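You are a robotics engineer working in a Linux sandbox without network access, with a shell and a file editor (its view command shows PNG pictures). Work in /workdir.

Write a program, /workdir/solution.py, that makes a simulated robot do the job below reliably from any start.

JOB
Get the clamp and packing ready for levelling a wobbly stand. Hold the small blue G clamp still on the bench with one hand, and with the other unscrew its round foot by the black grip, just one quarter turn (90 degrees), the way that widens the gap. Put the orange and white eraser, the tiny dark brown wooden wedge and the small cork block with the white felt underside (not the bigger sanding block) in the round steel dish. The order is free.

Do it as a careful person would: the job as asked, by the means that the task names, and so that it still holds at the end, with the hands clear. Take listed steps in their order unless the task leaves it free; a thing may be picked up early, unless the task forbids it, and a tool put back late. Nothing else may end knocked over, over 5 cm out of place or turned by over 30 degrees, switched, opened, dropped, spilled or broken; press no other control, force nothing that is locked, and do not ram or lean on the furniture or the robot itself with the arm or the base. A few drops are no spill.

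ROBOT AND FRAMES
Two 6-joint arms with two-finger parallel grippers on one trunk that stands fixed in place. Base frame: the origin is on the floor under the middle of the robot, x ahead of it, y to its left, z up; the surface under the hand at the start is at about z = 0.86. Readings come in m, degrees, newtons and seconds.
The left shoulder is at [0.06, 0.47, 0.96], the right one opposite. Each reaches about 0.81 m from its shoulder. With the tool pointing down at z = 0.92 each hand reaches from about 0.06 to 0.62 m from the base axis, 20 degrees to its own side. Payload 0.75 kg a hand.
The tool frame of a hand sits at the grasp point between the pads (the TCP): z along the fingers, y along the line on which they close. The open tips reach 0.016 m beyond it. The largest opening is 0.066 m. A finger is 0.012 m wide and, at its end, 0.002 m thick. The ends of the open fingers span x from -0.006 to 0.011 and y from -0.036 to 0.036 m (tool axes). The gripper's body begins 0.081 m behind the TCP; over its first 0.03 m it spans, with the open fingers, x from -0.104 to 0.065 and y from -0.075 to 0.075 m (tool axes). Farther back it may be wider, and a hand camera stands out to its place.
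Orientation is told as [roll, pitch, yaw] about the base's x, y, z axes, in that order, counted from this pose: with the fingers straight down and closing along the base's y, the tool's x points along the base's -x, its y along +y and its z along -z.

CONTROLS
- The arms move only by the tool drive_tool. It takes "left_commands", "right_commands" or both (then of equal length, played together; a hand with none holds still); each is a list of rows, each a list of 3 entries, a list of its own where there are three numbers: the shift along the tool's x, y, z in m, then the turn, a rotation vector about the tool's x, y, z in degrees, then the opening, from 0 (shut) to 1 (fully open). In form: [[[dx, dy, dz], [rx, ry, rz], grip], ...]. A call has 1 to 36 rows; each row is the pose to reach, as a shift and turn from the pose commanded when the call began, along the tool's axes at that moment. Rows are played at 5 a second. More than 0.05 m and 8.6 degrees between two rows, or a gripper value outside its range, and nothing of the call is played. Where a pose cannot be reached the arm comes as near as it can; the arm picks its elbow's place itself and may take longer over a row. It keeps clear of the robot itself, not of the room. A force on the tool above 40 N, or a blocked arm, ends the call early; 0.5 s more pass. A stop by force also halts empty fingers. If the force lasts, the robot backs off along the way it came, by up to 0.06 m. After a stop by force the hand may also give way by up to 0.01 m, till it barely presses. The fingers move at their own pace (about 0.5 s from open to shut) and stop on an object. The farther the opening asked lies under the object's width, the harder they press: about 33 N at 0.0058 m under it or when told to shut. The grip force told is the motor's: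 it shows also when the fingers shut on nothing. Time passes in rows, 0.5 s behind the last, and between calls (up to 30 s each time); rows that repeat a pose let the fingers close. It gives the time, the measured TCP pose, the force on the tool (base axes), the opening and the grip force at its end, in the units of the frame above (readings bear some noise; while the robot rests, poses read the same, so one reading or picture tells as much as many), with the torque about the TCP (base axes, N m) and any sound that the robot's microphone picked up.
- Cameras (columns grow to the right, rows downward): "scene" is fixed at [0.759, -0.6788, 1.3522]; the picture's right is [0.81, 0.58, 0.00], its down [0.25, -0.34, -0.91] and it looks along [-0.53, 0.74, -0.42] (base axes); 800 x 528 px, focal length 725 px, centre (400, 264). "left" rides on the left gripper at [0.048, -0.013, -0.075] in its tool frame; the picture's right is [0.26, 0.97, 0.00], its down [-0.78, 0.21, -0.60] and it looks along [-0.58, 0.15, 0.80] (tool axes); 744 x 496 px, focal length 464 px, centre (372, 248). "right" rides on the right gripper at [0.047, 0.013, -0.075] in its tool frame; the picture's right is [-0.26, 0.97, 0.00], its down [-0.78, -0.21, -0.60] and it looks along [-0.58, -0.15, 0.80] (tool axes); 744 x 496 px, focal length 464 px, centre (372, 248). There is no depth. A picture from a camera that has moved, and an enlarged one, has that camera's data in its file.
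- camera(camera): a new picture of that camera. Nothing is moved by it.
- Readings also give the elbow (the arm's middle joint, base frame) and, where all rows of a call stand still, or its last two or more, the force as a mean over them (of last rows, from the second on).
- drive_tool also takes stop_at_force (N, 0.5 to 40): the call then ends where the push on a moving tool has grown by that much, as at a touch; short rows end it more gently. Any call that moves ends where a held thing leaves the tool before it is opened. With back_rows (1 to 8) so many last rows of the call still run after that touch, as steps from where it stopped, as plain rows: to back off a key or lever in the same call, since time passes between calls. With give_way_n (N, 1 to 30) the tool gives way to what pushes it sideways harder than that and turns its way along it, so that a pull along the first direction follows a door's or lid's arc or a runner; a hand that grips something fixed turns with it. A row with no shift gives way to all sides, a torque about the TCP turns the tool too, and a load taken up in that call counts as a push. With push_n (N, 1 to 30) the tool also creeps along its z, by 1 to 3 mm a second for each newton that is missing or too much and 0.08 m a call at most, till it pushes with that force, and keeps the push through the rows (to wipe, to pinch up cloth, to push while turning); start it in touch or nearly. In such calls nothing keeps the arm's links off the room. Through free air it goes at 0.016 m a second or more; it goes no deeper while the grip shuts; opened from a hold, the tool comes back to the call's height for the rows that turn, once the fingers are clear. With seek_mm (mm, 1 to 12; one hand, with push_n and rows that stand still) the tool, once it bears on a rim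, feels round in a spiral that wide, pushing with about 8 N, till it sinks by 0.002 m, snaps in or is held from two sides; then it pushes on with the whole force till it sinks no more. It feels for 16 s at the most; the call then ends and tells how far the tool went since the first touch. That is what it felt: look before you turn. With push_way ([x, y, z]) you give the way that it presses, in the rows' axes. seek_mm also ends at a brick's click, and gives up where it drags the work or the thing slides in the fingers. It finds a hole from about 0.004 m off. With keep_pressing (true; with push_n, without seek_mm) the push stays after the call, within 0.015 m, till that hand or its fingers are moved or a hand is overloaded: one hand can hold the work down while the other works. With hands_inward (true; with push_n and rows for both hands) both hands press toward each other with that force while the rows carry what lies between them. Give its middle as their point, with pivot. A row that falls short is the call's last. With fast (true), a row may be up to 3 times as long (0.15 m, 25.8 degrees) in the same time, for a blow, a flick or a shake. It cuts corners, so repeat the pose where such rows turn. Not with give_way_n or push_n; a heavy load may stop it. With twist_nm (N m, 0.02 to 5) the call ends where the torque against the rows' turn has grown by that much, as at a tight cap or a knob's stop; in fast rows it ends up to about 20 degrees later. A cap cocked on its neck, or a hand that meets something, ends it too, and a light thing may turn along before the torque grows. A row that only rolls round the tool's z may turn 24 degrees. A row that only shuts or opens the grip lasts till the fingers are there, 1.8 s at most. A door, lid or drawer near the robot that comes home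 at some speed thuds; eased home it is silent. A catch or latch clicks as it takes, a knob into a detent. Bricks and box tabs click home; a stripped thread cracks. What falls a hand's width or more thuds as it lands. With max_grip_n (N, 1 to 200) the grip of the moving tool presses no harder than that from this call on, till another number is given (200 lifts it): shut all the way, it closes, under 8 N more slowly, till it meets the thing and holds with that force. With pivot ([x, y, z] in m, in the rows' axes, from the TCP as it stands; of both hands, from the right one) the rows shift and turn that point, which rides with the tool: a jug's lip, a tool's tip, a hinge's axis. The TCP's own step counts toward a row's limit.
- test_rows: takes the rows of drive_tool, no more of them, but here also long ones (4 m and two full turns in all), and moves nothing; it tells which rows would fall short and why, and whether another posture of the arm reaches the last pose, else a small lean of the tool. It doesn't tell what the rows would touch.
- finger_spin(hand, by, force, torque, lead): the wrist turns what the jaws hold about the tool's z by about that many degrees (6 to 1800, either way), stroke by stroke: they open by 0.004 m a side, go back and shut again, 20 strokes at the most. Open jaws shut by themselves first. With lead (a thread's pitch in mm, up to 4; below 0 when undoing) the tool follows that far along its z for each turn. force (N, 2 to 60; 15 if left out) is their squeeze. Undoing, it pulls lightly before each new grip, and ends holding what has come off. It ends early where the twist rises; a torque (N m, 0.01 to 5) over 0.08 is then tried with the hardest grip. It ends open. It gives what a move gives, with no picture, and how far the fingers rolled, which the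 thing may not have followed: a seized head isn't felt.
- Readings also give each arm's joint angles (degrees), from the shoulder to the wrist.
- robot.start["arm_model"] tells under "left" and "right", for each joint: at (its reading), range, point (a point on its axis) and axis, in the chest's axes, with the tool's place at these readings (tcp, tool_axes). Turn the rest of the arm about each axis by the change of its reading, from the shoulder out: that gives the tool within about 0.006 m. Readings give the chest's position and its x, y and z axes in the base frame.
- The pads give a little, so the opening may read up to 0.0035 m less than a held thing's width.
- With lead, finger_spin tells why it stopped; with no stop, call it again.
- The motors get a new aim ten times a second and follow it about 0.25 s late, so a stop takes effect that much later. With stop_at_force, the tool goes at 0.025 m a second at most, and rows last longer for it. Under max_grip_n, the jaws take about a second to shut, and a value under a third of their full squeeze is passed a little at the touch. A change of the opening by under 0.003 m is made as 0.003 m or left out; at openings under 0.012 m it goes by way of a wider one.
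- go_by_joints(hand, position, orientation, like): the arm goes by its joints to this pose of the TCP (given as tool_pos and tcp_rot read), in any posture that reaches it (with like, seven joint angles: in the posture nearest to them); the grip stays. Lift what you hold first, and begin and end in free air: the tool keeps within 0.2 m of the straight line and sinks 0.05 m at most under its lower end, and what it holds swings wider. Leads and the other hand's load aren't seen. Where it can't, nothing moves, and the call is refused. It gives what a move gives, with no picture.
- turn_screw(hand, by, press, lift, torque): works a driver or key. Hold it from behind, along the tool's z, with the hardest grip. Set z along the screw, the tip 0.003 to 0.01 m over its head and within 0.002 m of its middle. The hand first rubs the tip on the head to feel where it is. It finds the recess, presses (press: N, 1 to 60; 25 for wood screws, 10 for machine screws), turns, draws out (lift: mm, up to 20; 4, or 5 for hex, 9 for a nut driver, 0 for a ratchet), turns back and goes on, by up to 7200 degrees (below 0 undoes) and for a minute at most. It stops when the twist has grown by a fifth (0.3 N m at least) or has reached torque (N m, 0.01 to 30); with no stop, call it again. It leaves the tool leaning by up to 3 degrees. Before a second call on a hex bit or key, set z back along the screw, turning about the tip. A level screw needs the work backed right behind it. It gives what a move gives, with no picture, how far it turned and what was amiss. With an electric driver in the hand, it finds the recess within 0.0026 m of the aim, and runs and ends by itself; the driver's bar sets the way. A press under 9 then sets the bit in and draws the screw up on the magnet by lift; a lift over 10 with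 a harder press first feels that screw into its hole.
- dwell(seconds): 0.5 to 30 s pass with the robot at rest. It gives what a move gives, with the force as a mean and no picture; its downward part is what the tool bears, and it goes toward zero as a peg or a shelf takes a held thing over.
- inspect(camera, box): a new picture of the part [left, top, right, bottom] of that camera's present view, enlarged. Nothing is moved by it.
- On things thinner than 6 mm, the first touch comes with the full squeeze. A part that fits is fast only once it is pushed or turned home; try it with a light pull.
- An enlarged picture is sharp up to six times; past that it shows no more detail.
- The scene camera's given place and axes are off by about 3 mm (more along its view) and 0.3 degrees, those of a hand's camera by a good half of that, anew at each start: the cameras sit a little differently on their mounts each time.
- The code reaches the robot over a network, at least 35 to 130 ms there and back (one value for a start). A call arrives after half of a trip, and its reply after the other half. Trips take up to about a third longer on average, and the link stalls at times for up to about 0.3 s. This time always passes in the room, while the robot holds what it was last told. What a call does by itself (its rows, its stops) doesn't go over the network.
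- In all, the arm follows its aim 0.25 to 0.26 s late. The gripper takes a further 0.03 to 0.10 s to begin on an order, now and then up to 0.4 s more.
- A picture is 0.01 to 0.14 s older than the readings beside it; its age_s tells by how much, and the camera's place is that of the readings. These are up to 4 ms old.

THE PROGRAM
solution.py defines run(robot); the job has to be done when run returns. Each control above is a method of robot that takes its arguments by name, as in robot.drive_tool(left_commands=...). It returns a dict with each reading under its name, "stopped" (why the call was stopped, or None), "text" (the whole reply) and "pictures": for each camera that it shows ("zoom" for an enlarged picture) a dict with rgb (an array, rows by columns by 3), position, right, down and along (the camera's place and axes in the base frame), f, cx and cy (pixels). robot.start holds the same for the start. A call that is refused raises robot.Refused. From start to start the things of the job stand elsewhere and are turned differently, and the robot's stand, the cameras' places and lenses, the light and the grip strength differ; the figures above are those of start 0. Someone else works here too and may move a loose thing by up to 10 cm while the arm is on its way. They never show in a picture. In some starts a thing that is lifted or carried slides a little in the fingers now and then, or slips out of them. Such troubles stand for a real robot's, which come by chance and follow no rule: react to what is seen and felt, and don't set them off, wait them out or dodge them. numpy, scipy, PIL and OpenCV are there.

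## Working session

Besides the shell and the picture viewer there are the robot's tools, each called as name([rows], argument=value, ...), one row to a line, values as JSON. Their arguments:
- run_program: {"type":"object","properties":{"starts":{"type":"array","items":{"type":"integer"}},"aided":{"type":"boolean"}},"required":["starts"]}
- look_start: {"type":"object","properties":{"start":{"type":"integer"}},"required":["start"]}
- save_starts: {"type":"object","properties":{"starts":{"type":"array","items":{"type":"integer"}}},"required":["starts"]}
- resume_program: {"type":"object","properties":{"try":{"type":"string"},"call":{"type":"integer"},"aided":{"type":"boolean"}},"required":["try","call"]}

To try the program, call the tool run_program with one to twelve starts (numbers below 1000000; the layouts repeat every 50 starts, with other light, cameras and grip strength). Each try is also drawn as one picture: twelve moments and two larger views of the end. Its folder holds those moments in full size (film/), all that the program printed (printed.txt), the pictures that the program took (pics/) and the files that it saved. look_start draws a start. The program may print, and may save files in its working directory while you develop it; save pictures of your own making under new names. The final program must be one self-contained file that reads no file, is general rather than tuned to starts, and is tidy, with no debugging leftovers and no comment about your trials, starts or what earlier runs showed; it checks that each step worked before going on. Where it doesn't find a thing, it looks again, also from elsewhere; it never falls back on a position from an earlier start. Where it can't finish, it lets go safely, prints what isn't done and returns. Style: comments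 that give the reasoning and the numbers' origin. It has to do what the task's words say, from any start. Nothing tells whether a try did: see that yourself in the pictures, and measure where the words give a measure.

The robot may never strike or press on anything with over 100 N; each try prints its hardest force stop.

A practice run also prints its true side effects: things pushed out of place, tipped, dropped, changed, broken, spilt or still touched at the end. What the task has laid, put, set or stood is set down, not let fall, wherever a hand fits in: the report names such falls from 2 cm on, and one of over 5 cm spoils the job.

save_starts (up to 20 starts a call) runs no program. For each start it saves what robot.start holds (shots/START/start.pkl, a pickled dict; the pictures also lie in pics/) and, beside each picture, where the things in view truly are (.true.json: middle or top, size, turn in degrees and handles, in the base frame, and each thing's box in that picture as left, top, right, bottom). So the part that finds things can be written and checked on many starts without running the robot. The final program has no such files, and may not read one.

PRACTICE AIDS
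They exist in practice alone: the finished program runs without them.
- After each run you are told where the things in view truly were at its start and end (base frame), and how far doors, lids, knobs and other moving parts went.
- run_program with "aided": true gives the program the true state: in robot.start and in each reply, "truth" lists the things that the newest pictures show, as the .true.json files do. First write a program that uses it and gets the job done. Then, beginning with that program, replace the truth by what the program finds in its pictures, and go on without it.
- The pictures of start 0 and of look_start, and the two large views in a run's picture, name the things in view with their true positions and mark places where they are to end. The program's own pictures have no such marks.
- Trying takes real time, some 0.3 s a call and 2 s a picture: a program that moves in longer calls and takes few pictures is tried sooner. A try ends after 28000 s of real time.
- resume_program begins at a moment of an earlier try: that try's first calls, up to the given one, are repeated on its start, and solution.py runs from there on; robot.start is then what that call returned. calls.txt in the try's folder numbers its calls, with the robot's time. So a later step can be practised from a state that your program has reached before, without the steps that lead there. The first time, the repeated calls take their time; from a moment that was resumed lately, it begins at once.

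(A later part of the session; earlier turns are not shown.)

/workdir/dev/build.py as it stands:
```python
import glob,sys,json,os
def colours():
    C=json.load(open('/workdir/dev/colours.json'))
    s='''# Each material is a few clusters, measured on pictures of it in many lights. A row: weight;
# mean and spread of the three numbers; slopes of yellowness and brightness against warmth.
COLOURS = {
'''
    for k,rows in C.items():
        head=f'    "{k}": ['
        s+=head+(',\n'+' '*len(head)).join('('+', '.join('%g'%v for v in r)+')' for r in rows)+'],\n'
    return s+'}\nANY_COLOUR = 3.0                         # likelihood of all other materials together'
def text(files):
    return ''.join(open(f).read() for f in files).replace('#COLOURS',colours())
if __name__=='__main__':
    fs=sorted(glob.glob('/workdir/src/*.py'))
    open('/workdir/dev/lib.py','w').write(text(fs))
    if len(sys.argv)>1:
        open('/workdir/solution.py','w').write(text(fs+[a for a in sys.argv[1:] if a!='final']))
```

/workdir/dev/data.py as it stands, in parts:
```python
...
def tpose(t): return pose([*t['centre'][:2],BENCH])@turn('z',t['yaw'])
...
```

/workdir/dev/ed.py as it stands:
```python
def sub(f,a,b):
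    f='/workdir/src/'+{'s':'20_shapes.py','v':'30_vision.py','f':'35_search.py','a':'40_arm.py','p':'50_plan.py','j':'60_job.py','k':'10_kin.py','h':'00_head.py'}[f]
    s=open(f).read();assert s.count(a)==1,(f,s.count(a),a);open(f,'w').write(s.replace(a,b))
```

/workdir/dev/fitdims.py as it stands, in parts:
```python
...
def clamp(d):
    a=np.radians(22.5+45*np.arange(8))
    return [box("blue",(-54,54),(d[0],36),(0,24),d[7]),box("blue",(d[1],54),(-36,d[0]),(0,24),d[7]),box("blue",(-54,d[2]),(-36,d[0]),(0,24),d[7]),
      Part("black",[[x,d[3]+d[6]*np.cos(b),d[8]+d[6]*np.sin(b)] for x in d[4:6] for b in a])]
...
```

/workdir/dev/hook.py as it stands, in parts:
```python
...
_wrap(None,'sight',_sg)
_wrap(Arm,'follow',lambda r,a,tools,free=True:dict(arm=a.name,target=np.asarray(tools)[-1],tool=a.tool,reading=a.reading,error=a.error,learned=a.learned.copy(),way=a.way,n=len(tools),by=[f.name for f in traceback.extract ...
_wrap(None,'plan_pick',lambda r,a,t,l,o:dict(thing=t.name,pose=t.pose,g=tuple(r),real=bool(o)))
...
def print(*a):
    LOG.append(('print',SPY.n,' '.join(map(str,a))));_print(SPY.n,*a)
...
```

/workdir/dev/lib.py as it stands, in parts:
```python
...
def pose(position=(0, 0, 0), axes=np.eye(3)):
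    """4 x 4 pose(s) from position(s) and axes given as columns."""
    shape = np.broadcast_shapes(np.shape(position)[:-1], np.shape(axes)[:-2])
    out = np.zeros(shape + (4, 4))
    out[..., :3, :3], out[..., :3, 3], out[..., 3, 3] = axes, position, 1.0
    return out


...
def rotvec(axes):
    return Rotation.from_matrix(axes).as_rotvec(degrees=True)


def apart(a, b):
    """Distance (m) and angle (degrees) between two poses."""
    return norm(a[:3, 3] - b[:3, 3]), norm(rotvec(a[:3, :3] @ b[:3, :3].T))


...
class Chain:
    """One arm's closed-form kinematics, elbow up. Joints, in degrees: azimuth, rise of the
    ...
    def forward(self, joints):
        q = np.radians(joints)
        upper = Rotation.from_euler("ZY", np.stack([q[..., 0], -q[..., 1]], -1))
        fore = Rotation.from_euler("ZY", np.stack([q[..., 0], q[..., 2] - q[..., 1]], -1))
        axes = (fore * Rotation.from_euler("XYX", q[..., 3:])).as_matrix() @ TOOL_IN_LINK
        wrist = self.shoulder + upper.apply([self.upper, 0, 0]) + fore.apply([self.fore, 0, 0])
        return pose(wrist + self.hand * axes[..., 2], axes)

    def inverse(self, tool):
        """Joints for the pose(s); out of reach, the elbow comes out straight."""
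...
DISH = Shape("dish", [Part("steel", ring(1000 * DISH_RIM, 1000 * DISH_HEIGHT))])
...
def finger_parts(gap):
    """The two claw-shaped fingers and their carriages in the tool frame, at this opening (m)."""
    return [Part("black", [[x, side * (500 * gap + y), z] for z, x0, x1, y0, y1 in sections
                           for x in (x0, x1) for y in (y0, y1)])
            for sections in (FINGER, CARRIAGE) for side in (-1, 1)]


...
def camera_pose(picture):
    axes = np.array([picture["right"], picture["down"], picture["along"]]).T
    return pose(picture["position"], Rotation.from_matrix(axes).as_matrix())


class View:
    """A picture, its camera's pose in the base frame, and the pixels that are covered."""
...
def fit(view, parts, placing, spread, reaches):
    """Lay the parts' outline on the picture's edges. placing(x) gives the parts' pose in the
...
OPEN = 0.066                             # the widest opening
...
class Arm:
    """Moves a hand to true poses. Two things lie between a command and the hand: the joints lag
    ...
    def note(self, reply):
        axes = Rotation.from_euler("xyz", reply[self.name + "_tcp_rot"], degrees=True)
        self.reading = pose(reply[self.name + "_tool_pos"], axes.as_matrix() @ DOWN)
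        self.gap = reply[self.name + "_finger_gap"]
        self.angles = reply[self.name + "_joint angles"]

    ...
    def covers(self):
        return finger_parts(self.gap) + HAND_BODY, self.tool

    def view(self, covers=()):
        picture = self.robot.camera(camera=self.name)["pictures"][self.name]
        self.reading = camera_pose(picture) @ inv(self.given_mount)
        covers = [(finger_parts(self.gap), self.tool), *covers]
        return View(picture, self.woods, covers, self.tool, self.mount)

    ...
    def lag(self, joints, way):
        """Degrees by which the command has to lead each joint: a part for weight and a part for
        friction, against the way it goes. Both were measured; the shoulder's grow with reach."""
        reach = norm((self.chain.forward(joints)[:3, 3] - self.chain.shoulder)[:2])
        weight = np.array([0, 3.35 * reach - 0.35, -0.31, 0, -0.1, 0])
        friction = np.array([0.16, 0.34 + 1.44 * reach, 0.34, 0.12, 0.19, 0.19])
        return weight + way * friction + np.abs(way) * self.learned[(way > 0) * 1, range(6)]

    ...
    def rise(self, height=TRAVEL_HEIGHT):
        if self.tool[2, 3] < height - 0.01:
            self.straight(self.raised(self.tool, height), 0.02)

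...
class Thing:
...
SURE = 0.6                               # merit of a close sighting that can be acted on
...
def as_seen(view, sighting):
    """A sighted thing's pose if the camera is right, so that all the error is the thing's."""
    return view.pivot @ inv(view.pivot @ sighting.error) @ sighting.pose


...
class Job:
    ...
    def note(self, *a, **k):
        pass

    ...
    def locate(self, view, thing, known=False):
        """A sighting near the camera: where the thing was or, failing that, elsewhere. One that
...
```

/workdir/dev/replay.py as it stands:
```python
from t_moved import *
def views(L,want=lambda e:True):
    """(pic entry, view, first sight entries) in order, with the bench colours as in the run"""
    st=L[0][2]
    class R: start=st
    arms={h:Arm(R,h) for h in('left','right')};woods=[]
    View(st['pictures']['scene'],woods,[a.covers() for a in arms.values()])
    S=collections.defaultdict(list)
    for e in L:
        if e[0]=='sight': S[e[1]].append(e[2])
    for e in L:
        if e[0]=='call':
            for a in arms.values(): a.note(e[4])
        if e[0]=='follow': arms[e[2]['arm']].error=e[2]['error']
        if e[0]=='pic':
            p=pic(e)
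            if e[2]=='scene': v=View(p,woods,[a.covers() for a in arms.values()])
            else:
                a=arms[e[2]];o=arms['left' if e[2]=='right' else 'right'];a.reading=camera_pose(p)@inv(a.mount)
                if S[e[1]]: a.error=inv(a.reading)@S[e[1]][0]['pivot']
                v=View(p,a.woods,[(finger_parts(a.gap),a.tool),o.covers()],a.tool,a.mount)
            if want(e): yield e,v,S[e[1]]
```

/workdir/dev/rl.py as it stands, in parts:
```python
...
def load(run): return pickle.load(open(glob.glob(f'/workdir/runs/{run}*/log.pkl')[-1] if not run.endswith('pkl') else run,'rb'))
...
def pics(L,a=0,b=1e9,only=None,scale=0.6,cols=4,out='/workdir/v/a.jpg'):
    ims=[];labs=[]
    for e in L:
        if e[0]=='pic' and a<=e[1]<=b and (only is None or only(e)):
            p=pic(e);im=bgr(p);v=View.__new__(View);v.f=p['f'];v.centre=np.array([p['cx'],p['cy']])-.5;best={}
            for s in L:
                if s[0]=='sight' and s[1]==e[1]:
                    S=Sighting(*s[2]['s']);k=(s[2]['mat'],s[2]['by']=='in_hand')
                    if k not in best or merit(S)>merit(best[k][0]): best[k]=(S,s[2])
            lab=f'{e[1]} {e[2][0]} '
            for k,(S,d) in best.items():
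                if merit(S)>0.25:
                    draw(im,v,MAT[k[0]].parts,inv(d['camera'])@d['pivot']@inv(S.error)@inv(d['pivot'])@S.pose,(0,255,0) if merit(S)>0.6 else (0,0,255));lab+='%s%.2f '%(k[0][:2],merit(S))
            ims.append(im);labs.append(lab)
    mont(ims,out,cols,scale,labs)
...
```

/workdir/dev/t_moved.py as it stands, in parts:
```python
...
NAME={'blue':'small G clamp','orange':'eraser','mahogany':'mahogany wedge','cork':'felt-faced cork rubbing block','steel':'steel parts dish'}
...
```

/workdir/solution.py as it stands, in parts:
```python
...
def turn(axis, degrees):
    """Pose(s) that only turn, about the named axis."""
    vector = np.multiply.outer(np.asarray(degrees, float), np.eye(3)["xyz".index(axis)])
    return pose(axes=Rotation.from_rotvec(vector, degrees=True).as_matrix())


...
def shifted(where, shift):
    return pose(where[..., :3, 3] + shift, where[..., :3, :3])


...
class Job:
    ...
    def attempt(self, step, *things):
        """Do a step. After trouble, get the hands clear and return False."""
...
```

```bash
cd /workdir/dev; time python t_err.py eall.pkl 009_ 010_ 011_ 015_ 023_; cat > t_err2.py <<'E'
from replay import *
from scipy.optimize import least_squares
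R=[r for r in pickle.load(open('eall.pkl','rb')) if r['on']>0.75]
st=pickle.load(open('/workdir/runs/023_start31/log.pkl','rb'))[0][2]
CH={h:Chain(st['arm_model'][h],np.array(st['chest position'])) for h in('left','right')}
def vec(E): return np.r_[E[:3,3]*1000,rotvec(E[:3,:3])]
def jac(ch,reading):
    q=ch.inverse(reading);T=ch.forward(q)
    return np.stack([vec(inv(T)@ch.forward(q+0.01*np.eye(6)[k]))/0.01 for k in range(6)],1)
G=collections.defaultdict(list)
for r in R: r['J']=jac(CH[r['h']],r['reading']);r['v']=vec(r['E']);G[r['run'],r['h']].append(r)
if __name__=='__main__':
  W=np.r_[[1/2.]*3,[1/0.8]*3];raw=[];res=[];offs=[]
  for k,g in G.items():
    g=[r for r in g if r['np']>=3]
    if len(g)<4: continue
    A=np.concatenate([r['J']*W[:,None] for r in g]);b=np.concatenate([r['v']*W for r in g])
    x=least_squares(lambda x:np.r_[A@x-b,x/5],np.zeros(6),loss='soft_l1').x
    rr=np.array([r['v']-r['J']@x for r in g]);raw+=[r['v'] for r in g];res+=list(rr);offs.append(x)
    print(k,len(g),x.round(1),'raw',np.sqrt((np.array([r['v'] for r in g])**2).mean(0)).round(1),'res',np.sqrt((rr**2).mean(0)).round(1))
  print('raw',np.sqrt(np.mean(np.square(raw),0)),'res',np.sqrt(np.mean(np.square(res),0)));print('offs mean',np.mean(offs,0),'sd',np.std(offs,0),'max',np.abs(offs).max(0))
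E
python t_err2.py | cut -c1-200
```

```text
('009_start0', 'left') 6 [-0.   0.8  0.7 -1.1 -0.5 -0. ] raw [2.9 2.4 6.  1.2 0.7 0.4] res [2.2 1.6 2.9 0.8 0.6 0.4]
('009_start0', 'right') 9 [ 1.1  0.  -0.1 -2.7 -0.6  4.9] raw [0.8 0.9 3.3 1.1 2.  2.7] res [1.1 0.9 1.1 0.5 0.4 0.2]
('009_start19', 'left') 11 [-0.7 -0.1 -0.3  1.7  0.1 -0.6] raw [1.9 3.5 3.4 1.1 1.1 0.8] res [1.6 1.7 2.1 1.  0.7 0.4]
('009_start19', 'right') 12 [ 0.7  0.3  0.2 -1.8 -0.6  0.2] raw [1.6 0.6 1.7 0.7 1.6 1.1] res [0.8 0.8 1.1 0.4 0.3 0.2]
('009_start8', 'left') 7 [ 0.4 -1.6 -2.9  0.1  3.6  1.1] raw [2.2 3.5 1.6 2.  1.8 0.9] res [1.3 1.5 1.4 0.6 0.5 0.6]
('009_start8', 'right') 19 [-0.7  0.1 -0.6  1.2  1.5  1.4] raw [1.3 1.4 4.8 1.1 0.9 2.5] res [0.6 1.1 1.6 0.4 0.3 0.4]
('010_start1', 'left') 14 [ 0.8 -1.5 -2.9 -0.6  4.6  3.7] raw [4.3 7.5 3.  2.4 2.7 2.6] res [1.6 2.  1.4 0.4 0.4 0.3]
('010_start1', 'right') 16 [ 1.8  0.7  0.6 -3.6 -1.3  6.6] raw [4.1 3.7 5.8 2.2 2.2 4.2] res [1.8 1.3 1.9 0.4 0.3 0.3]
('010_start13', 'left') 6 [ 1.3  0.2  0.2 -3.5  0.7  0.6] raw [2.8 4.8 2.2 2.  2.5 1.5] res [1.5 0.9 1.  0.3 0.3 0.3]
('010_start13', 'right') 8 [-0.  -0.4 -1.4 -1.3  2.4  2.4] raw [1.1 1.5 3.7 1.9 1.1 1.5] res [1.6 1.9 0.7 0.5 0.3 0.2]
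('010_start15', 'left') 7 [-0.3  0.4  0.2  0.1 -0.4 -3.5] raw [2.1 3.8 3.1 0.5 0.6 3.2] res [2.3 1.9 1.  0.4 0.6 0.3]
('010_start15', 'right') 16 [ 1.2 -0.5 -0.9 -3.5  0.8 -1.1] raw [2.1 3.3 3.8 1.9 2.5 4.1] res [1.  2.  1.8 0.9 0.6 0.6]
('010_start18', 'left') 10 [-1.4 -0.3 -0.5  3.5 -0.3  3.3] raw [3.  3.8 2.2 2.5 1.8 5.4] res [0.7 0.8 0.7 0.4 0.3 0.1]
('010_start18', 'right') 13 [ 0.4  0.6  0.2 -0.9 -0.2  3.7] raw [1.6 1.9 3.3 0.9 0.5 2.8] res [0.6 1.6 1.4 0.7 0.4 0.4]
('010_start2', 'left') 5 [ 0.9 -0.  -0.2 -2.1  0.2  1.3] raw [1.4 3.  2.4 1.8 0.9 0.7] res [1.2 1.8 1.1 0.7 0.4 0.1]
('010_start2', 'right') 9 [ 0.5  0.4 -0.3 -1.4  0.1  5.4] raw [2.5 0.9 3.9 0.8 1.1 4. ] res [0.6 0.7 1.8 0.8 0.6 0.4]
('010_start20', 'left') 10 [-0.2  1.2  1.7 -0.4 -2.4 -2.3] raw [2.7 4.9 2.9 1.4 1.8 2.9] res [1.9 3.  1.7 0.8 0.6 1.4]
('010_start20', 'right') 13 [ 0.4 -0.3 -0.8 -1.2  1.2  2.2] raw [0.6 1.6 1.  0.5 1.4 1.2] res [0.7 0.9 1.  0.3 0.4 0.3]
('010_start21', 'left') 5 [-0.2 -0.8 -1.4  1.3  1.6  2.1] raw [2.8 1.9 2.8 1.6 1.1 2.5] res [1.4 1.9 2.7 0.8 0.7 0.2]
('010_start21', 'right') 16 [-1.4  1.   0.9  3.4 -0.4 -2.6] raw [1.8 3.3 8.  1.3 2.5 1.3] res [0.8 1.2 2.  0.3 0.4 0.3]
('010_start28', 'left') 6 [-0.9 -1.1 -1.9  2.9  1.9 -0.5] raw [2.5 1.4 3.6 2.8 1.5 1.3] res [1.3 2.6 2.4 0.6 1.  0.4]
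('010_start28', 'right') 13 [ 0.3  1.2  1.2  0.  -1.9  0.7] raw [3.5 1.7 4.7 1.6 1.  0.5] res [1.3 1.3 2.3 0.4 0.4 0.3]
('010_start3', 'left') 14 [-0.2  1.9  3.2 -0.6 -3.5 -3.2] raw [4.3 4.3 2.7 2.  2.4 3. ] res [3.3 3.8 1.7 1.7 0.8 1.5]
('010_start3', 'right') 9 [ 1.3  1.8  2.6 -2.3 -4.2 -0.5] raw [2.8 1.8 4.7 3.  2.8 1.7] res [1.5 2.2 2.5 0.7 0.1 0.2]
('010_start5', 'left') 8 [-0.4 -0.1 -0.3  0.4 -0.2  0.7] raw [1.9 2.3 2.4 0.5 0.8 1.2] res [0.9 1.5 2.  0.6 0.7 0.3]
('010_start5', 'right') 15 [-0.5  0.5  0.1  0.6  0.7  1.7] raw [1.3 1.1 4.8 0.4 0.5 2.3] res [0.8 1.2 2.1 0.3 0.4 0.3]
('011_start10', 'left') 27 [-0.1 -1.2 -2.6  0.9  3.5  4. ] raw [3.2 2.6 3.5 2.4 1.9 4. ] res [2.9 1.7 1.9 1.  1.  1.2]
('011_start10', 'right') 6 [-0.5  0.6  0.3  1.1 -0.6  4.5] raw [2.1 2.  4.8 0.7 1.4 5.3] res [0.2 1.  0.4 0.2 0.1 0.2]
('011_start11', 'left') 13 [-0.8 -0.9 -1.4  2.8  1.3  2.2] raw [1.6 2.5 1.5 2.1 2.  3.3] res [1.1 2.  0.8 0.6 0.5 0.6]
('011_start11', 'right') 14 [-0.9 -0.  -0.5  2.   1.1  0.4] raw [2.2 1.7 4.  1.4 1.6 2.1] res [0.6 1.5 1.3 0.9 0.3 0.4]
('011_start12', 'left') 18 [ 1.3 -0.7 -1.7 -2.   3.1  2.1] raw [3.8 6.9 3.  2.1 2.3 0.8] res [1.6 3.1 2.1 0.5 0.5 0.2]
('011_start12', 'right') 18 [-2.   0.  -0.3  4.   1.7 -0.7] raw [4.  3.7 7.6 2.6 1.9 2.9] res [1.4 0.9 1.2 0.3 0.2 0.2]
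('011_start14', 'left') 8 [-0.3 -1.3 -2.   2.   2.  -0.6] raw [3.7 3.2 1.2 1.9 2.  0.7] res [2.4 2.3 1.2 0.5 0.8 0.3]
('011_start14', 'right') 14 [-1.8  0.  -0.2  3.7  1.4 -4.1] raw [3.6 3.3 5.8 2.4 2.1 1.6] res [1.2 1.2 1.1 0.5 0.4 0.2]
('011_start16', 'left') 11 [-0.6 -0.3 -0.8  1.4  0.6 -1. ] raw [3.2 2.2 2.2 1.2 1.1 0.7] res [3.3 1.2 1.  0.5 1.  0.2]
('011_start16', 'right') 12 [-0.3 -0.3 -0.9 -0.1  1.6  3.3] raw [1.  1.8 3.6 1.1 0.9 3.5] res [2.1 1.  2.1 0.6 0.5 0.4]
('011_start17', 'left') 6 [ 0.7 -0.6 -1.2 -0.9  2.  -0.7] raw [2.3 6.7 3.4 2.2 1.9 1.9] res [2.4 5.3 2.5 2.  1.2 0.5]
('011_start17', 'right') 13 [ 0.3  1.1  0.8  0.  -1.2  3.7] raw [3.4 1.  4.7 1.3 0.7 3.4] res [0.8 0.9 1.8 0.4 0.5 0.3]
('011_start4', 'left') 13 [ 1.4 -0.3 -1.1 -3.   1.9  3.3] raw [2.4 4.2 3.2 2.4 1.8 1.8] res [0.8 1.6 1.5 0.5 0.3 0.5]
('011_start4', 'right') 14 [ 0.4 -0.3 -0.9 -1.7  1.1 -3.2] raw [0.9 1.  1.6 0.5 1.6 4.7] res [0.9 0.9 1.5 0.4 0.3 0.4]
('011_start6', 'left') 13 [-0.9 -0.5 -0.8  2.5  0.4  0.6] raw [1.7 2.1 2.3 1.8 1.5 1.9] res [0.7 1.1 0.8 0.3 0.3 0.3]
('011_start6', 'right') 13 [ 0.5 -0.1 -0.5 -1.6  0.5 -1.9] raw [1.4 1.2 1.9 0.6 1.2 3.4] res [0.8 1.1 1.5 0.4 0.3 0.4]
('011_start7', 'left') 10 [ 0.5  1.1  1.3 -3.  -1.8 -2.8] raw [2.6 5.  3.4 3.1 1.6 3.3] res [0.9 2.8 1.2 0.6 0.4 0.2]
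('011_start7', 'right') 7 [-0.7  1.5  1.2  2.  -1.  -6. ] raw [1.6 0.7 7.4 0.4 2.  4.3] res [0.7 1.2 0.9 0.2 0.4 0.1]
('011_start9', 'left') 8 [ 1.1 -1.4 -2.8 -1.7  4.  -0.1] raw [3.4 6.7 1.9 2.  2.7 1.7] res [1.3 3.1 1.9 1.  0.5 0.9]
('011_start9', 'right') 10 [ 0.9 -0.2 -1.  -3.2  1.2  3. ] raw [1.9 1.6 2.5 0.9 2.8 0.6] res [1.4 1.2 2.5 0.5 0.5 0.4]
('015_start10', 'left') 6 [ 0.1 -1.3 -2.8  0.7  3.6  4. ] raw [6.1 3.1 3.8 2.8 2.2 4. ] res [5.3 3.9 2.1 1.3 1.7 0.5]
('015_start10', 'right') 13 [-0.3  1.   0.8  1.  -1.   5.1] raw [2.3 1.7 4.9 1.  1.4 5.8] res [0.9 1.1 1.8 0.5 0.3 0.2]
('015_start12', 'left') 8 [ 1.1 -0.7 -1.6 -1.7  2.9  2. ] raw [2.8 7.  3.7 1.5 2.6 0.8] res [2.  3.3 2.9 0.6 1.  0.3]
('015_start12', 'right') 15 [-2.2  0.1 -0.4  4.2  2.2 -0.8] raw [5.4 6.8 8.4 3.  1.9 3.4] res [1.9 1.3 1.9 0.6 0.4 0.5]
('015_start16', 'left') 10 [-0.4 -0.4 -1.   1.2  1.  -0.8] raw [1.  1.4 2.8 0.9 1.2 0.5] res [1.3 1.2 1.6 0.6 0.7 0.3]
('015_start16', 'right') 9 [-0.2 -0.6 -2.3 -1.2  3.1  4.7] raw [1.3 0.9 6.8 1.7 1.4 3.9] res [2.2 1.2 1.4 0.4 0.5 0.5]
('015_start22', 'left') 6 [ 0.   0.  -0.2 -0.4  0.2  5.1] raw [1.9 2.  2.3 1.  1.1 5. ] res [2.2 1.9 1.3 0.9 0.9 0.3]
('015_start22', 'right') 11 [ 1.6 -0.5 -0.8 -4.5  0.3  3.6] raw [2.2 2.6 5.8 1.3 3.5 1.4] res [1.  0.9 0.8 0.2 0.4 0.2]
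('015_start23', 'left') 11 [ 0.9 -0.9 -1.5 -1.4  2.7 -0.9] raw [3.6 4.8 2.5 2.  2.  2.3] res [2.1 1.7 1.  0.7 0.3 0.2]
('015_start23', 'right') 9 [ 0.6  0.4  0.7 -1.1 -1.4 -0.9] raw [1.8 1.5 2.9 1.2 1.1 1.5] res [0.7 1.6 2.  0.5 0.2 0.3]
('015_start24', 'left') 10 [-0.3 -1.3 -1.9  2.   2.6  1.7] raw [3.5 4.  2.5 2.5 2.3 2.6] res [3.7 2.  1.4 0.8 1.7 1.2]
('015_start24', 'right') 11 [ 1.4  0.3 -0.1 -3.6 -0.4 -1. ] raw [2.5 2.6 4.2 1.9 2.4 4.1] res [0.7 1.9 2.3 0.9 0.4 0.5]
('015_start25', 'left') 10 [-1.   0.9  1.2  0.9 -2.2  2.3] raw [4.2 6.4 4.9 1.7 1.8 3.4] res [1.2 2.4 1.2 0.6 0.4 0.2]
('015_start25', 'right') 11 [ 0.7  0.6  0.2 -1.1 -0.3 -1.1] raw [2.5 2.3 2.7 0.9 0.6 2.4] res [0.7 1.  1.  0.3 0.4 0.2]
('015_start26', 'left') 10 [-0.1  0.5  0.5 -0.6 -1.2 -0.2] raw [2.8 3.7 2.7 0.9 1.1 0.2] res [0.9 0.7 1.1 0.3 0.4 0.2]
('015_start26', 'right') 11 [-0.1  0.1 -1.  -0.6  2.   0.8] raw [1.  1.8 5.1 1.1 0.7 0.5] res [0.8 1.1 1.5 0.6 0.3 0.5]
('015_start27', 'left') 6 [-0.1 -1.1 -2.  -0.   2.4 -0.3] raw [2.  1.4 2.4 1.6 1.6 0.7] res [2.1 1.1 2.2 0.8 1.2 0.7]
('015_start27', 'right') 10 [-0.8  0.7  0.1  1.7  0.6  3.9] raw [1.9 1.  6.2 0.6 1.4 5.5] res [0.7 0.8 1.7 0.5 0.2 0.3]
('015_start29', 'left') 14 [ 0.2 -0.6 -1.1 -0.2  1.4  4.6] raw [2.  2.  1.3 0.9 1.2 4.5] res [2.2 2.  1.  0.5 0.6 0.6]
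('015_start29', 'right') 13 [ 0.5  0.6  0.3 -1.3 -0.7  3. ] raw [1.3 1.6 3.  1.  1.1 1.8] res [0.8 1.1 2.3 0.5 0.4 0.3]
('015_start6', 'left') 11 [-1.  -0.5 -1.   2.4  0.6  0.3] raw [1.6 2.9 1.9 1.9 1.6 1.9] res [1.2 1.1 1.5 0.7 0.5 0.4]
('015_start6', 'right') 13 [ 0.7  0.2 -0.1 -1.8 -0.  -1.7] raw [1.3 1.8 1.9 0.9 1.2 3.3] res [0.7 1.2 1.7 0.3 0.4 0.3]
('015_start7', 'left') 4 [ 0.2  0.6  0.4 -2.9 -1.1 -2.8] raw [3.7 5.6 3.3 2.9 1.5 3.4] res [0.8 3.7 1.3 0.8 0.3 0.2]
('015_start7', 'right') 8 [-0.8  1.3  0.9  2.1 -0.8 -6.3] raw [1.6 1.3 7.1 0.3 2.  4.3] res [0.8 1.5 1.3 0.3 0.3 0.2]
('023_start16', 'left') 16 [-0.3 -0.2 -0.5  1.   0.6 -0.4] raw [1.1 1.9 2.2 0.8 0.9 0.4] res [1.2 1.6 1.9 0.7 0.6 0.2]
('023_start16', 'right') 8 [-0.5 -0.  -1.1 -0.6  2.7  3.7] raw [2.5 1.7 5.9 1.5 1.1 3.5] res [1.  1.3 2.8 0.6 0.3 0.4]
('023_start25', 'right') 13 [ 0.7  0.6 -0.  -1.4 -0.1 -1. ] raw [2.4 2.2 2.9 1.  0.8 2.6] res [0.8 0.9 1.  0.4 0.3 0.3]
('023_start25', 'left') 9 [-1.   0.8  1.   0.9 -2.1  2.3] raw [4.5 6.6 5.2 1.8 1.8 3.5] res [1.3 2.5 1.2 0.6 0.4 0.3]
('023_start26', 'left') 9 [-0.1  0.6  0.6 -0.7 -1.2  0. ] raw [2.5 3.7 3.5 1.2 0.9 0.2] res [1.5 2.1 1.2 0.4 0.5 0.3]
('023_start26', 'right') 13 [-0.1  0.1 -1.  -0.6  2.   0.7] raw [1.  1.5 5.3 1.  0.8 0.2] res [1.1 0.6 1.2 0.6 0.3 0.2]
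('023_start30', 'right') 16 [ 0.2  1.8  2.1  1.9 -3.7  0.2] raw [6.5 5.  4.7 2.5 2.8 1.1] res [2.  1.7 2.6 0.6 0.5 0.3]
('023_start30', 'left') 10 [ 0.4  0.3  0.5 -0.9 -0.3  0.1] raw [3.4 1.7 1.2 0.9 1.7 0.6] res [3.  1.  1.1 0.5 1.6 0.3]
('023_start31', 'right') 16 [-2.7  0.1 -0.2  6.4  1.2 -2.9] raw [4.5 4.3 9.4 4.2 4.5 1.7] res [1.3 1.  2.1 0.5 0.5 0.2]
('023_start31', 'left') 25 [-0.1  0.  -0.3 -0.9 -0.2  1.5] raw [3.2 3.7 3.  1.1 0.9 1.5] res [1.6 2.1 1.8 0.8 0.7 0.6]
('023_start32', 'right') 11 [-0.1  0.8  0.6  0.5 -0.5  2. ] raw [1.4 0.8 3.7 0.7 0.7 2.3] res [0.8 0.7 0.9 0.4 0.5 0.2]
('023_start32', 'left') 15 [-0.7  0.1  0.   1.4 -1.   0.2] raw [3.4 3.1 2.  1.1 1.  1.4] res [1.4 0.9 1.1 0.4 0.3 0.2]
('023_start33', 'right') 14 [ 0.6 -0.4 -0.9 -1.5  0.9  0.9] raw [1.6 1.  1.8 0.6 1.4 0.7] res [1.2 0.8 1.9 0.4 0.4 0.2]
('023_start33', 'left') 14 [-1.  -0.2 -0.1  3.5 -0.1  0.2] raw [3.  3.3 1.8 2.6 2.1 2.4] res [2.8 1.4 1.7 0.7 1.3 0.4]
('023_start34', 'right') 11 [ 0.7  0.7  0.3 -1.4 -0.7 -0.8] raw [1.5 1.5 2.8 1.1 0.7 2.4] res [0.5 0.9 2.  0.4 0.3 0.3]
('023_start34', 'left') 8 [ 0.4  0.  -0.5 -2.2 -0.2  0.9] raw [2.7 4.1 4.  1.4 1.7 0.4] res [2.8 0.9 1.9 0.6 0.5 0.2]
('023_start66', 'right') 9 [-0.1 -0.1 -0.9 -0.7  1.9  4.2] raw [1.3 2.1 3.1 1.3 1.  3.6] res [1.2 1.9 1.7 0.7 0.3 0.2]
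('023_start66', 'left') 11 [-0.4 -0.3 -0.7  1.1  0.6 -0.8] raw [0.9 1.8 1.5 0.9 0.7 0.4] res [0.8 1.2 0.9 0.6 0.4 0.2]
('023_start75', 'right') 12 [ 0.5  0.7  0.1 -1.1 -0.2 -1.5] raw [1.9 2.2 3.8 0.9 0.5 2.7] res [0.8 1.4 1.1 0.4 0.4 0.4]
('023_start75', 'left') 9 [-1.   0.8  1.1  0.9 -2.3  2.2] raw [4.4 6.9 4.5 1.8 1.9 3.4] res [0.9 2.5 0.9 0.5 0.2 0.3]
raw [2.817 3.359 4.128 1.717 1.767 2.73 ] res [1.604 1.716 1.668 0.636 0.582 0.468]
offs mean [-0.022  0.072 -0.338 -0.08   0.436  0.779] sd [0.86  0.763 1.157 2.05  1.725 2.563] max [2.674 1.94  3.246 6.383 4.635 6.624]
real	1m52.975s
user	3m37.076s
sys	0m4.271s
```

```bash
cd /workdir/dev; cat > t_err3.py <<'E'
from t_err2 import *
W=np.r_[[1/2.]*3,[1/0.8]*3]
GG={k:[r for r in g if r['np']>=3] for k,g in G.items()};GG={k:g for k,g in GG.items() if len(g)>=6}
def solve(p,ret=False):
    B=np.array([[p[0],0,0,1,0,0],[0,p[1],p[2],0,1,0],[0,0,0,0,0,1.]]);m=np.r_[0,p[3],p[4],0,0,0];out=[];xs={}
    for k,g in GG.items():
        A=np.concatenate([r['J']@B.T*W[:,None] for r in g]);b=np.concatenate([(r['v']-r['J']@m)*W for r in g])
        w=np.ones(len(b))
        for _ in range(3):
            x=np.linalg.solve(A.T@(A*w[:,None])+np.eye(3)/6,A.T@(b*w));w=1/np.sqrt(1+(A@x-b)**2/4)
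        out.append(A@x-b);xs[k]=x
    return (np.concatenate(out).reshape(-1,6)/W,xs) if ret else np.concatenate(out)
p=least_squares(solve,[-.4,-.4,-.75,0,0],loss='soft_l1').x;print(p)
res,xs=solve(p,True);print('rms',np.sqrt((res**2).mean(0)),'p95',np.percentile(np.abs(res),95,axis=0),'mean',res.mean(0));X=np.array(list(xs.values()));print(X.mean(0),X.std(0),np.abs(X).max(0))
pickle.dump(xs,open('offs.pkl','wb'))
res,_=solve(np.r_[p[:3],0,0],True);print('no mean: rms',np.sqrt((res**2).mean(0)))
E
python t_err3.py
```

```text
[-0.418 -0.353 -0.545  0.212 -0.044]
rms [2.574 2.688 2.454 0.692 0.674 0.46 ] p95 [5.084 5.573 4.976 1.312 1.257 0.688] mean [-0.02  -0.146  0.54   0.021 -0.179 -0.001]
[0.079 0.333 0.704] [1.982 1.498 2.492] [6.263 4.291 6.442]
no mean: rms [2.477 2.706 3.12  0.702 0.711 0.45 ]
```

```bash
cd /workdir/dev; cp ../solution.py sol_023.py; cp -r ../src src_023; cat ed.py; cat > e1.py <<'E'
from ed import sub
sub('v','''    camera's frame; x is held to zero as firmly as `spread` says. Returns x, the share of the
    visible outline that lies on an edge, and the share of the outline that is visible."""
    x, firmness = np.zeros(len(spread)), np.diag(spread ** -2)
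''','''    camera's frame; x is held to zero as firmly as `spread` says. Returns x, its covariance, the
    share of the visible outline that lies on an edge, and the share of it that is visible."""
    x, firmness = np.zeros(len(spread)), np.diag(spread ** -2)
''')
sub('v','return x, 0.0, 0.0','return x, inv(firmness), 0.0, 0.0')
sub('v','return x, float(on_edge[visible].sum() / max(visible.sum(), 1)), visible.mean()','return x, inv(total), float(on_edge[visible].sum() / max(visible.sum(), 1)), visible.mean()')
sub('f','"pose error quality visible")','"pose error quality visible doubt")')
sub('f','''def filling(''','''def small_vector(where):
    return np.concatenate([where[..., :3, 3], np.radians(rotvec(where[..., :3, :3]))], -1)


def filling(''')
sub('f','x, on_edge, visible = fit(view','x, doubt, on_edge, visible = fit(view')
sub('f','''(strain / 25) ** 2),
                    visible)''','''(strain / 25) ** 2),
                    visible, doubt[3:, 3:])''')
sub('f','''    x, _, _ = fit(view, parts, lambda x: in_camera @ pose(x), np.array([1, 2, 0.5]) / 1000,
                  (8, 5, 4))''','''    x, *_ = fit(view, parts, lambda x: in_camera @ pose(x), np.array([1, 2, 0.5]) / 1000, (8, 5, 4))''')
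sub('a','''        shift, on_edge, _ = fit(view, fingers[:2], lambda x: inv(self.given_mount @ pose(x)),
                                np.array([2, 2, 3]) / 1000, (25, 15, 8, 4, 3))''','''        shift, _, on_edge, _ = fit(view, fingers[:2], lambda x: inv(self.given_mount @ pose(x)),
                                   np.array([2, 2, 3]) / 1000, (25, 15, 8, 4, 3))''')
sub('a','''

class Trouble(''','''# Each joint's reading is off by a fixed angle: some 2.5 degrees at the three of the wrist, which
# shoulder and elbow make up for in these shares, and 0.25 more at all six. That explains a hand's
# error to within 2 mm and 0.7 degrees. (All measured on the robot.)
SHARES = np.array([[-0.42, 0, 0, 1, 0, 0], [0, -0.35, -0.55, 0, 1, 0], [0, 0, 0, 0, 0, 1]])
OFFSET_DOUBT = 2.5 ** 2 * SHARES.T @ SHARES + 0.25 ** 2 * np.eye(6)
REST_DOUBT = np.diag(np.repeat((0.002, 0.012), 3) ** 2)


class Trouble(''')
sub('a','''    """Moves a hand to true poses. Two things lie between a command and the hand: the joints lag
    behind the command, which the readings show, and the hand is off its readings (`error`),
    which only its camera shows."""
''','''    """Moves a hand to true poses. Two things lie between a command and the hand: the joints lag
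    behind the command, which the readings show, and the hand is off its readings, which only its
    camera shows. Of that, `offsets` hold for all postures, and `error` is the rest in this one."""
''')
sub('a','''        self.note(robot.start)
        self.given''','''        self.offsets, self.firmness, self.pull = np.zeros(6), inv(OFFSET_DOUBT), np.zeros(6)
        self.note(robot.start)
        self.given''')
sub('a','''    @property
    def tool(self):
        return self.reading @ self.error
''','''    @property
    def joints(self):
        return self.chain.inverse(self.reading) + self.offsets

    @property
    def expected(self):
        """The reading, with the joints' offsets put right."""
        read, right = self.chain.forward(np.array([self.joints - self.offsets, self.joints]))
        return self.reading @ inv(read) @ right

    @property
    def tool(self):
        return self.expected @ self.error

    def learn(self, view, sighting):
        """Add up what a sighting tells about the offsets, as the sums of a least-squares fit."""
        slopes = small_vector(inv(self.chain.forward(self.joints))
                              @ self.chain.forward(self.joints + np.eye(6))).T
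        assumed = slopes @ self.offsets + small_vector(self.error)
        # What the picture has added to the firmness that the fit began with.
        told = inv(sighting.doubt) - np.diag(view.spread ** -2)
        pull = told @ assumed + inv(sighting.doubt) @ small_vector(sighting.error)
        passed = slopes.T @ inv(np.eye(6) + told @ REST_DOUBT)
        self.firmness, self.pull = self.firmness + passed @ told @ slopes, self.pull + passed @ pull

    def start_afresh(self):
        """Before a change of posture: drop the old one's error, and take up what was learned."""
        self.error, self.offsets = np.eye(4), np.linalg.solve(self.firmness, self.pull)
''')
sub('a','self.chain.inverse(self.reading)[2] > 45','self.joints[2] - self.offsets[2] > 45')
sub('a','at, aims, moved = self.chain.inverse(self.reading), [], np.zeros(6, bool)','at, aims, moved = self.joints, [], np.zeros(6, bool)')
sub('a','joints[2] = max(joints[2], 8)                # never','joints[2] = max(joints[2], 8 + self.offsets[2])      # never')
sub('a','self.chain.forward(at + self.lag(at, self.way))','self.chain.forward(at - self.offsets + self.lag(at, self.way))')
sub('a','np.clip(at - self.chain.inverse(self.reading), -0.5, 0.5)','np.clip(at - self.joints, -0.5, 0.5)')
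sub('a','start, end = self.chain.inverse(self.reading), self','start, end = self.joints, self')
sub('a','''        self.rise()
        self.error = np.eye(4)
''','''        self.rise()
        self.start_afresh()
''')
sub('j','''        self.busy, arm.error, arm.opening = arm, np.eye(4), OPEN
''','''        arm.start_afresh()
        self.busy, arm.opening = arm, OPEN
''')
sub('j','def locate(self, view, thing, known=False):','def locate(self, arm, view, thing, known=False):')
sub('j','''        if thing is self.dish:           # it is round''','''        if good and sighting.quality > SURE:
            arm.learn(view, sighting)
        if thing is self.dish:           # it is round''')
sub('j','self.locate(view, thing)','self.locate(arm, view, thing)')
sub('j','self.locate(view, thing, known=True)','self.locate(arm, view, thing, known=True)')
sub('j','arm.error = inv(arm.reading) @ change @ arm.tool','arm.error = inv(arm.expected) @ change @ arm.tool')
E
python e1.py; python build.py; cat t_moved.py | head -20
cat > t_learn.py <<'E'
from replay import *
from multiprocessing import Pool
import lib
OFF=pickle.load(open('offs.pkl','rb'))
def one(d):
    L=pickle.load(open(d+'/log.pkl','rb'));st=L[0][2];T={t['name']:t for t in st['truth']};J=Job.__new__(Job);out=[]
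    class R: start=st
    arms={h:Arm(R,h) for h in('left','right')};S=collections.defaultdict(list);E={}
    for e in L:
        if e[0]=='sight': S[e[1]].append(e[2])
    for e in L:
        if e[0]=='call':
            for a in arms.values(): a.note(e[4])
        if e[0]=='pic': T.update({t['name']:t for t in e[4]})
        if e[0]=='pic' and e[2]!='scene' and S[e[1]] and S[e[1]][0]['by']=='locate':
            p=pic(e);a=arms[e[2]];o=arms['left' if e[2]=='right' else 'right'];a.reading=camera_pose(p)@inv(a.given_mount)
            known='align' in e[5];m=S[e[1]][0]['mat'];t=T[NAME[m]]
            if not known: a.start_afresh()
            v=View(p,a.woods,[(finger_parts(a.gap),a.tool),o.covers()],a.tool,a.mount)
            g=S[e[1]][0]['guess']
            th=Thing(MAT[m],E.get(m,g) if known else g);J.dish=th if m=='steel' else Thing(DISH,tpose(T[NAME['steel']]))
            s=J.locate(a,v,th,known)
            if s is not None:
                if known:
                    mv=apart(s.pose,th.pose)
                    if mv[0]<0.035: a.error=inv(a.expected)@th.pose@inv(as_seen(v,s))@a.tool
                else: E[m]=s.pose;a.error=s.error
            out.append(dict(run=d[14:],n=e[1],h=e[2],m=m,known=known,q=s and s.quality,w=np.linalg.solve(a.firmness,a.pull),sd=np.sqrt(np.diag(inv(a.firmness))),true=OFF.get((d[14:],e[2])),
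              err=s and norm(s.pose[:2,3]-t['centre'][:2]),g=norm(g[:2,3]-t['centre'][:2])))
    return out
if __name__=='__main__':
    with Pool(2) as p: R=sum(p.map(one,sorted(sum([glob.glob(f'/workdir/runs/{a}*') for a in sys.argv[1:]],[])),1),[])
    pickle.dump(R,open('learn.pkl','wb'))
    if len(R)<90:
        for r in R:
            if r['h']=='right': print(r['n'],r['m'],r['known'],r['q'] and round(r['q'],2),r['w'].round(1),r['sd'][3:].round(1),r['true'].round(1),r['err'] and round(r['err']*1000))
E
python t_learn.py 023_start31
```

```text
def sub(f,a,b):
    f='/workdir/src/'+{'s':'20_shapes.py','v':'30_vision.py','f':'35_search.py','a':'40_arm.py','p':'50_plan.py','j':'60_job.py','k':'10_kin.py','h':'00_head.py'}[f]
    s=open(f).read();assert s.count(a)==1,(f,s.count(a),a);open(f,'w').write(s.replace(a,b))
from tt import *
NAME={'blue':'small G clamp','orange':'eraser','mahogany':'mahogany wedge','cork':'felt-faced cork rubbing block','steel':'steel parts dish'}
def runs(pat='01[01]'):
    for d in sorted(glob.glob(f'/workdir/runs/{pat}_*')): yield d[14:],pickle.load(open(d+'/log.pkl','rb'))
if __name__=='__main__':
  rows=[]
  for name,L in runs():
    P={e[1]:e for e in L if e[0]=='pic'};done=set()
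    for e in L:
        if e[0]=='sight' and e[2]['by']=='locate' and e[1] in P and e[1] not in done:
            done.add(e[1]);d=e[2];S=Sighting(*d['s']);p=P[e[1]]
            t=[t for t in p[4] or [] if t['name']==NAME[d['mat']]]
            if not t or S.quality<0.45: continue
            sh=SH[[k for k in SH if SH[k].material==d['mat']][0]]
            mid=lambda T: T[:2,3]
            tr=np.array(t[0]['centre'][:2]);g=norm(mid(d['guess'])-tr);s=norm(mid(S.pose)-tr)
            sft,ang=apart(S.pose,d['guess']);
            rows.append((name,e[1],d['mat'],p[2][0],'align' if 'align' in p[5] else 'over',sft*1000,ang if d['mat']!='steel' else 0,g*1000,s*1000,S.quality,S.visible))
  A=[r for r in rows if r[4]=='align']
  for m in NAME:
5 cork False 0.94 [-0.2  0.  -0.   0.6  0.  -0.2] [2.3 2.1 2.5] [ 6.3  1.7 -2.8] 16
64 cork False 0.95 [-0.4  0.  -0.   1.   0.  -0.3] [2.1 1.9 2.5] [ 6.3  1.7 -2.8] 14
66 steel True 0.74 [-2.  -0.6 -1.1  4.9  2.   0.7] [1.  1.1 1.9] [ 6.3  1.7 -2.8] 15
69 cork True None [-2.  -0.6 -1.1  4.9  2.   0.7] [1.  1.1 1.9] [ 6.3  1.7 -2.8] None
72 steel False 0.89 [-2.4 -0.4 -0.9  5.7  1.5 -0.2] [0.7 0.8 1.6] [ 6.3  1.7 -2.8] 4
74 cork False 0.96 [-2.4 -0.4 -0.8  5.7  1.4 -0.2] [0.7 0.8 1.5] [ 6.3  1.7 -2.8] 5
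76 steel True 0.82 [-2.4 -0.4 -0.9  5.8  1.6 -0.6] [0.6 0.7 1.4] [ 6.3  1.7 -2.8] 1
79 cork True 0.97 [-2.5 -0.5 -1.   6.   1.7 -0.8] [0.5 0.7 1.3] [ 6.3  1.7 -2.8] 5
82 steel False 0.89 [-2.5 -0.4 -1.   6.1  1.6 -0.9] [0.5 0.6 1.2] [ 6.3  1.7 -2.8] 3
84 cork False 0.97 [-2.6 -0.4 -0.9  6.1  1.6 -0.9] [0.4 0.6 1.2] [ 6.3  1.7 -2.8] 2
86 cork False 0.83 [-2.5 -0.4 -0.9  6.1  1.6 -0.8] [0.4 0.6 1.1] [ 6.3  1.7 -2.8] 5
88 steel True 0.82 [-2.5 -0.4 -0.9  6.1  1.7 -1. ] [0.4 0.6 1.1] [ 6.3  1.7 -2.8] 2
91 cork True 0.95 [-2.6 -0.5 -1.   6.2  1.7 -1.1] [0.4 0.5 1. ] [ 6.3  1.7 -2.8] 4
94 steel False 0.87 [-2.6 -0.4 -1.   6.2  1.6 -1.2] [0.4 0.5 1. ] [ 6.3  1.7 -2.8] 3
108 blue True 0.61 [-2.6 -0.4 -1.   6.3  1.7 -1.4] [0.3 0.5 0.9] [ 6.3  1.7 -2.8] 5
130 blue True 0.6 [-2.7 -0.4 -1.   6.4  1.7 -1.5] [0.3 0.5 0.8] [ 6.3  1.7 -2.8] 4
149 blue True 0.62 [-2.7 -0.4 -1.   6.5  1.7 -1.6] [0.3 0.5 0.8] [ 6.3  1.7 -2.8] 6
157 cork False 0.97 [-2.7 -0.4 -1.   6.5  1.6 -1.6] [0.3 0.5 0.8] [ 6.3  1.7 -2.8] 3
159 steel True 0.91 [-2.7 -0.4 -1.   6.5  1.6 -1.7] [0.3 0.4 0.8] [ 6.3  1.7 -2.8] 1
162 cork True 0.9 [-2.7 -0.4 -1.   6.5  1.6 -1.6] [0.3 0.4 0.8] [ 6.3  1.7 -2.8] 2
165 cork True 0.99 [-2.7 -0.4 -1.   6.5  1.6 -1.7] [0.3 0.4 0.7] [ 6.3  1.7 -2.8] 2
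179 steel False 0.88 [-2.7 -0.4 -1.   6.5  1.6 -1.6] [0.3 0.4 0.7] [ 6.3  1.7 -2.8] 2
201 blue True 0.77 [-2.7 -0.5 -1.   6.5  1.7 -1.7] [0.2 0.4 0.7] [ 6.3  1.7 -2.8] 5
222 blue True 0.82 [-2.7 -0.5 -1.   6.5  1.7 -1.7] [0.2 0.4 0.7] [ 6.3  1.7 -2.8] 4
```

```bash
cd /workdir/dev; time python t_learn.py 011_ 015_ 023_; cat > t_learn2.py <<'E'
from replay import *
R=[r for r in pickle.load(open('learn.pkl','rb')) if r['true'] is not None]
G=collections.defaultdict(list)
for r in R: G[r['run'],r['h']].append(r)
for lab,pick in (('none',None),('first dish',lambda g:next((r for r in g if r['m']=='steel'),None)),('second dish',lambda g:([r for r in g if r['m']=='steel']+[None]*2)[1]),('last',lambda g:g[-1])):
    D=np.array([(pick(g)['w'][3:] if pick else 0)-g[0]['true'] for g in G.values() if not pick or pick(g)])
    print(lab,len(D),'mean',D.mean(0).round(2),'rms',np.sqrt((D**2).mean(0)).round(2),'max',np.abs(D).max(0).round(1))
R=pickle.load(open('learn.pkl','rb'))
print('missed',[(r['run'][2:].replace('start',''),r['n'],r['m'][:2]) for r in R if r['g']<0.03 and r['q'] is None])
for m in NAME:
  for k in (False,True):
    A=[r for r in R if r['m']==m and r['known']==k and r['q'] and r['g']<0.03]
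    print(m,k,len(A),'q',np.percentile([r['q'] for r in A],[0,5,25,50]).round(2),'err',np.percentile([r['err']*1000 for r in A],[50,90,100]).round(1),'logged guess err',np.percentile([r['g']*1000 for r in A],[50,90,100]).round(1))
E
python t_learn2.py
```

```text
none 63 mean [-0.26 -0.44 -0.59] rms [1.99 1.51 2.56] max [6.3 3.2 6.2]
first dish 63 mean [ 0.08 -0.34 -0.58] rms [0.88 0.63 2.14] max [2.8 2.  5.1]
second dish 63 mean [ 0.17 -0.25 -0.44] rms [0.56 0.41 1.35] max [1.8 1.4 3.4]
last 63 mean [0.07 0.13 0.01] rms [0.38 0.39 0.59] max [0.9 1.1 2.3]
missed [('3_31', 69, 'co')]
blue False 44 q [0.76 0.78 0.84 0.86] err [4.9 7.3 8.8] logged guess err [ 8.3 18.8 25.3]
blue True 566 q [0.44 0.52 0.67 0.74] err [ 4.5  7.7 11. ] logged guess err [ 6.7 10.6 12.7]
orange False 44 q [0.81 0.83 0.86 0.89] err [3.9 6.6 7.5] logged guess err [ 6.9 11.2 22.2]
orange True 72 q [0.47 0.63 0.79 0.82] err [ 3.4  8.3 12.2] logged guess err [ 5.5  9.4 11.4]
mahogany False 55 q [0.78 0.92 0.99 0.99] err [ 3.2  6.6 10.1] logged guess err [ 7.3 13.1 20.3]
mahogany True 73 q [0.81 0.89 0.96 0.99] err [ 2.9  5.8 12.9] logged guess err [ 6.2  9.5 11. ]
cork False 55 q [0.62 0.67 0.77 0.82] err [ 4.  14.3 20.4] logged guess err [ 7.9 17.9 29.2]
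cork True 69 q [0.43 0.63 0.79 0.9 ] err [ 5.  12.5 16.6] logged guess err [ 5.5 17.2 18.9]
steel False 226 q [0.67 0.76 0.86 0.9 ] err [ 4.   7.4 13.2] logged guess err [ 5.  11.6 22.8]
steel True 125 q [0.74 0.81 0.86 0.9 ] err [ 4.1  9.3 20.8] logged guess err [ 4.2  9.1 17.4]
real	2m12.988s
user	4m11.183s
sys	0m3.954s
```

```bash
cd /workdir/dev; cat > e2.py <<'E'
from ed import sub
sub('j','''        # How the later things can be taken decides what room the first one has to leave them.
        for thing in self.packing[:0:-1]:
            self.attempt(self.find, thing)
''','''        # The dish, being large, tells each arm most about its offsets. And how the later things
        # can be taken decides what room the first one has to leave them.
        _, wedge, block = self.packing
        for look in ((self.dish, self.right), (block,), (wedge,), (self.dish, self.left)):
            self.attempt(self.find, *look)
''')
sub('j','''            thing.pose = sighting.pose
            raise Trouble(f"the {thing.name} has moved")''','''            thing.pose, self.misses = sighting.pose, self.misses + 1
            raise Trouble(f"the {thing.name} has moved")''')
E
python e2.py; sed -i "s/Sighting(\*s\[2\]\['s'\])/Sighting(*(tuple(s[2]['s'])+(None,))[:5])/" rl.py
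sed -i "s/error=a.error,learned/error=a.error,offsets=a.offsets,learned/" hook.py
cat > hook_fake.py <<'E'
_rc=Job.return_clamp
def _fake(s):
    if not hasattr(s,'faked'):
        s.faked=True;k=int(abs(s.robot.start['left_tool_pos'][0])*1e4)%4
        d=[(-0.04,0.0),(0,0.04),(0,-0.04),(-0.03,0.025)][k]
        s.clamp_place=shifted(s.clamp.pose@turn('z',(12,-12,0,-15)[k]),[*d,0]);print('fake place',s.clamp_place[:2,3].round(3),k)
    _rc(s)
Job.return_clamp=_fake
E
cd ..; python dev/build.py dev/hook.py dev/hook_fake.py; python -c "import ast;ast.parse(open('solution.py').read())"
```

```text
(no output)
```

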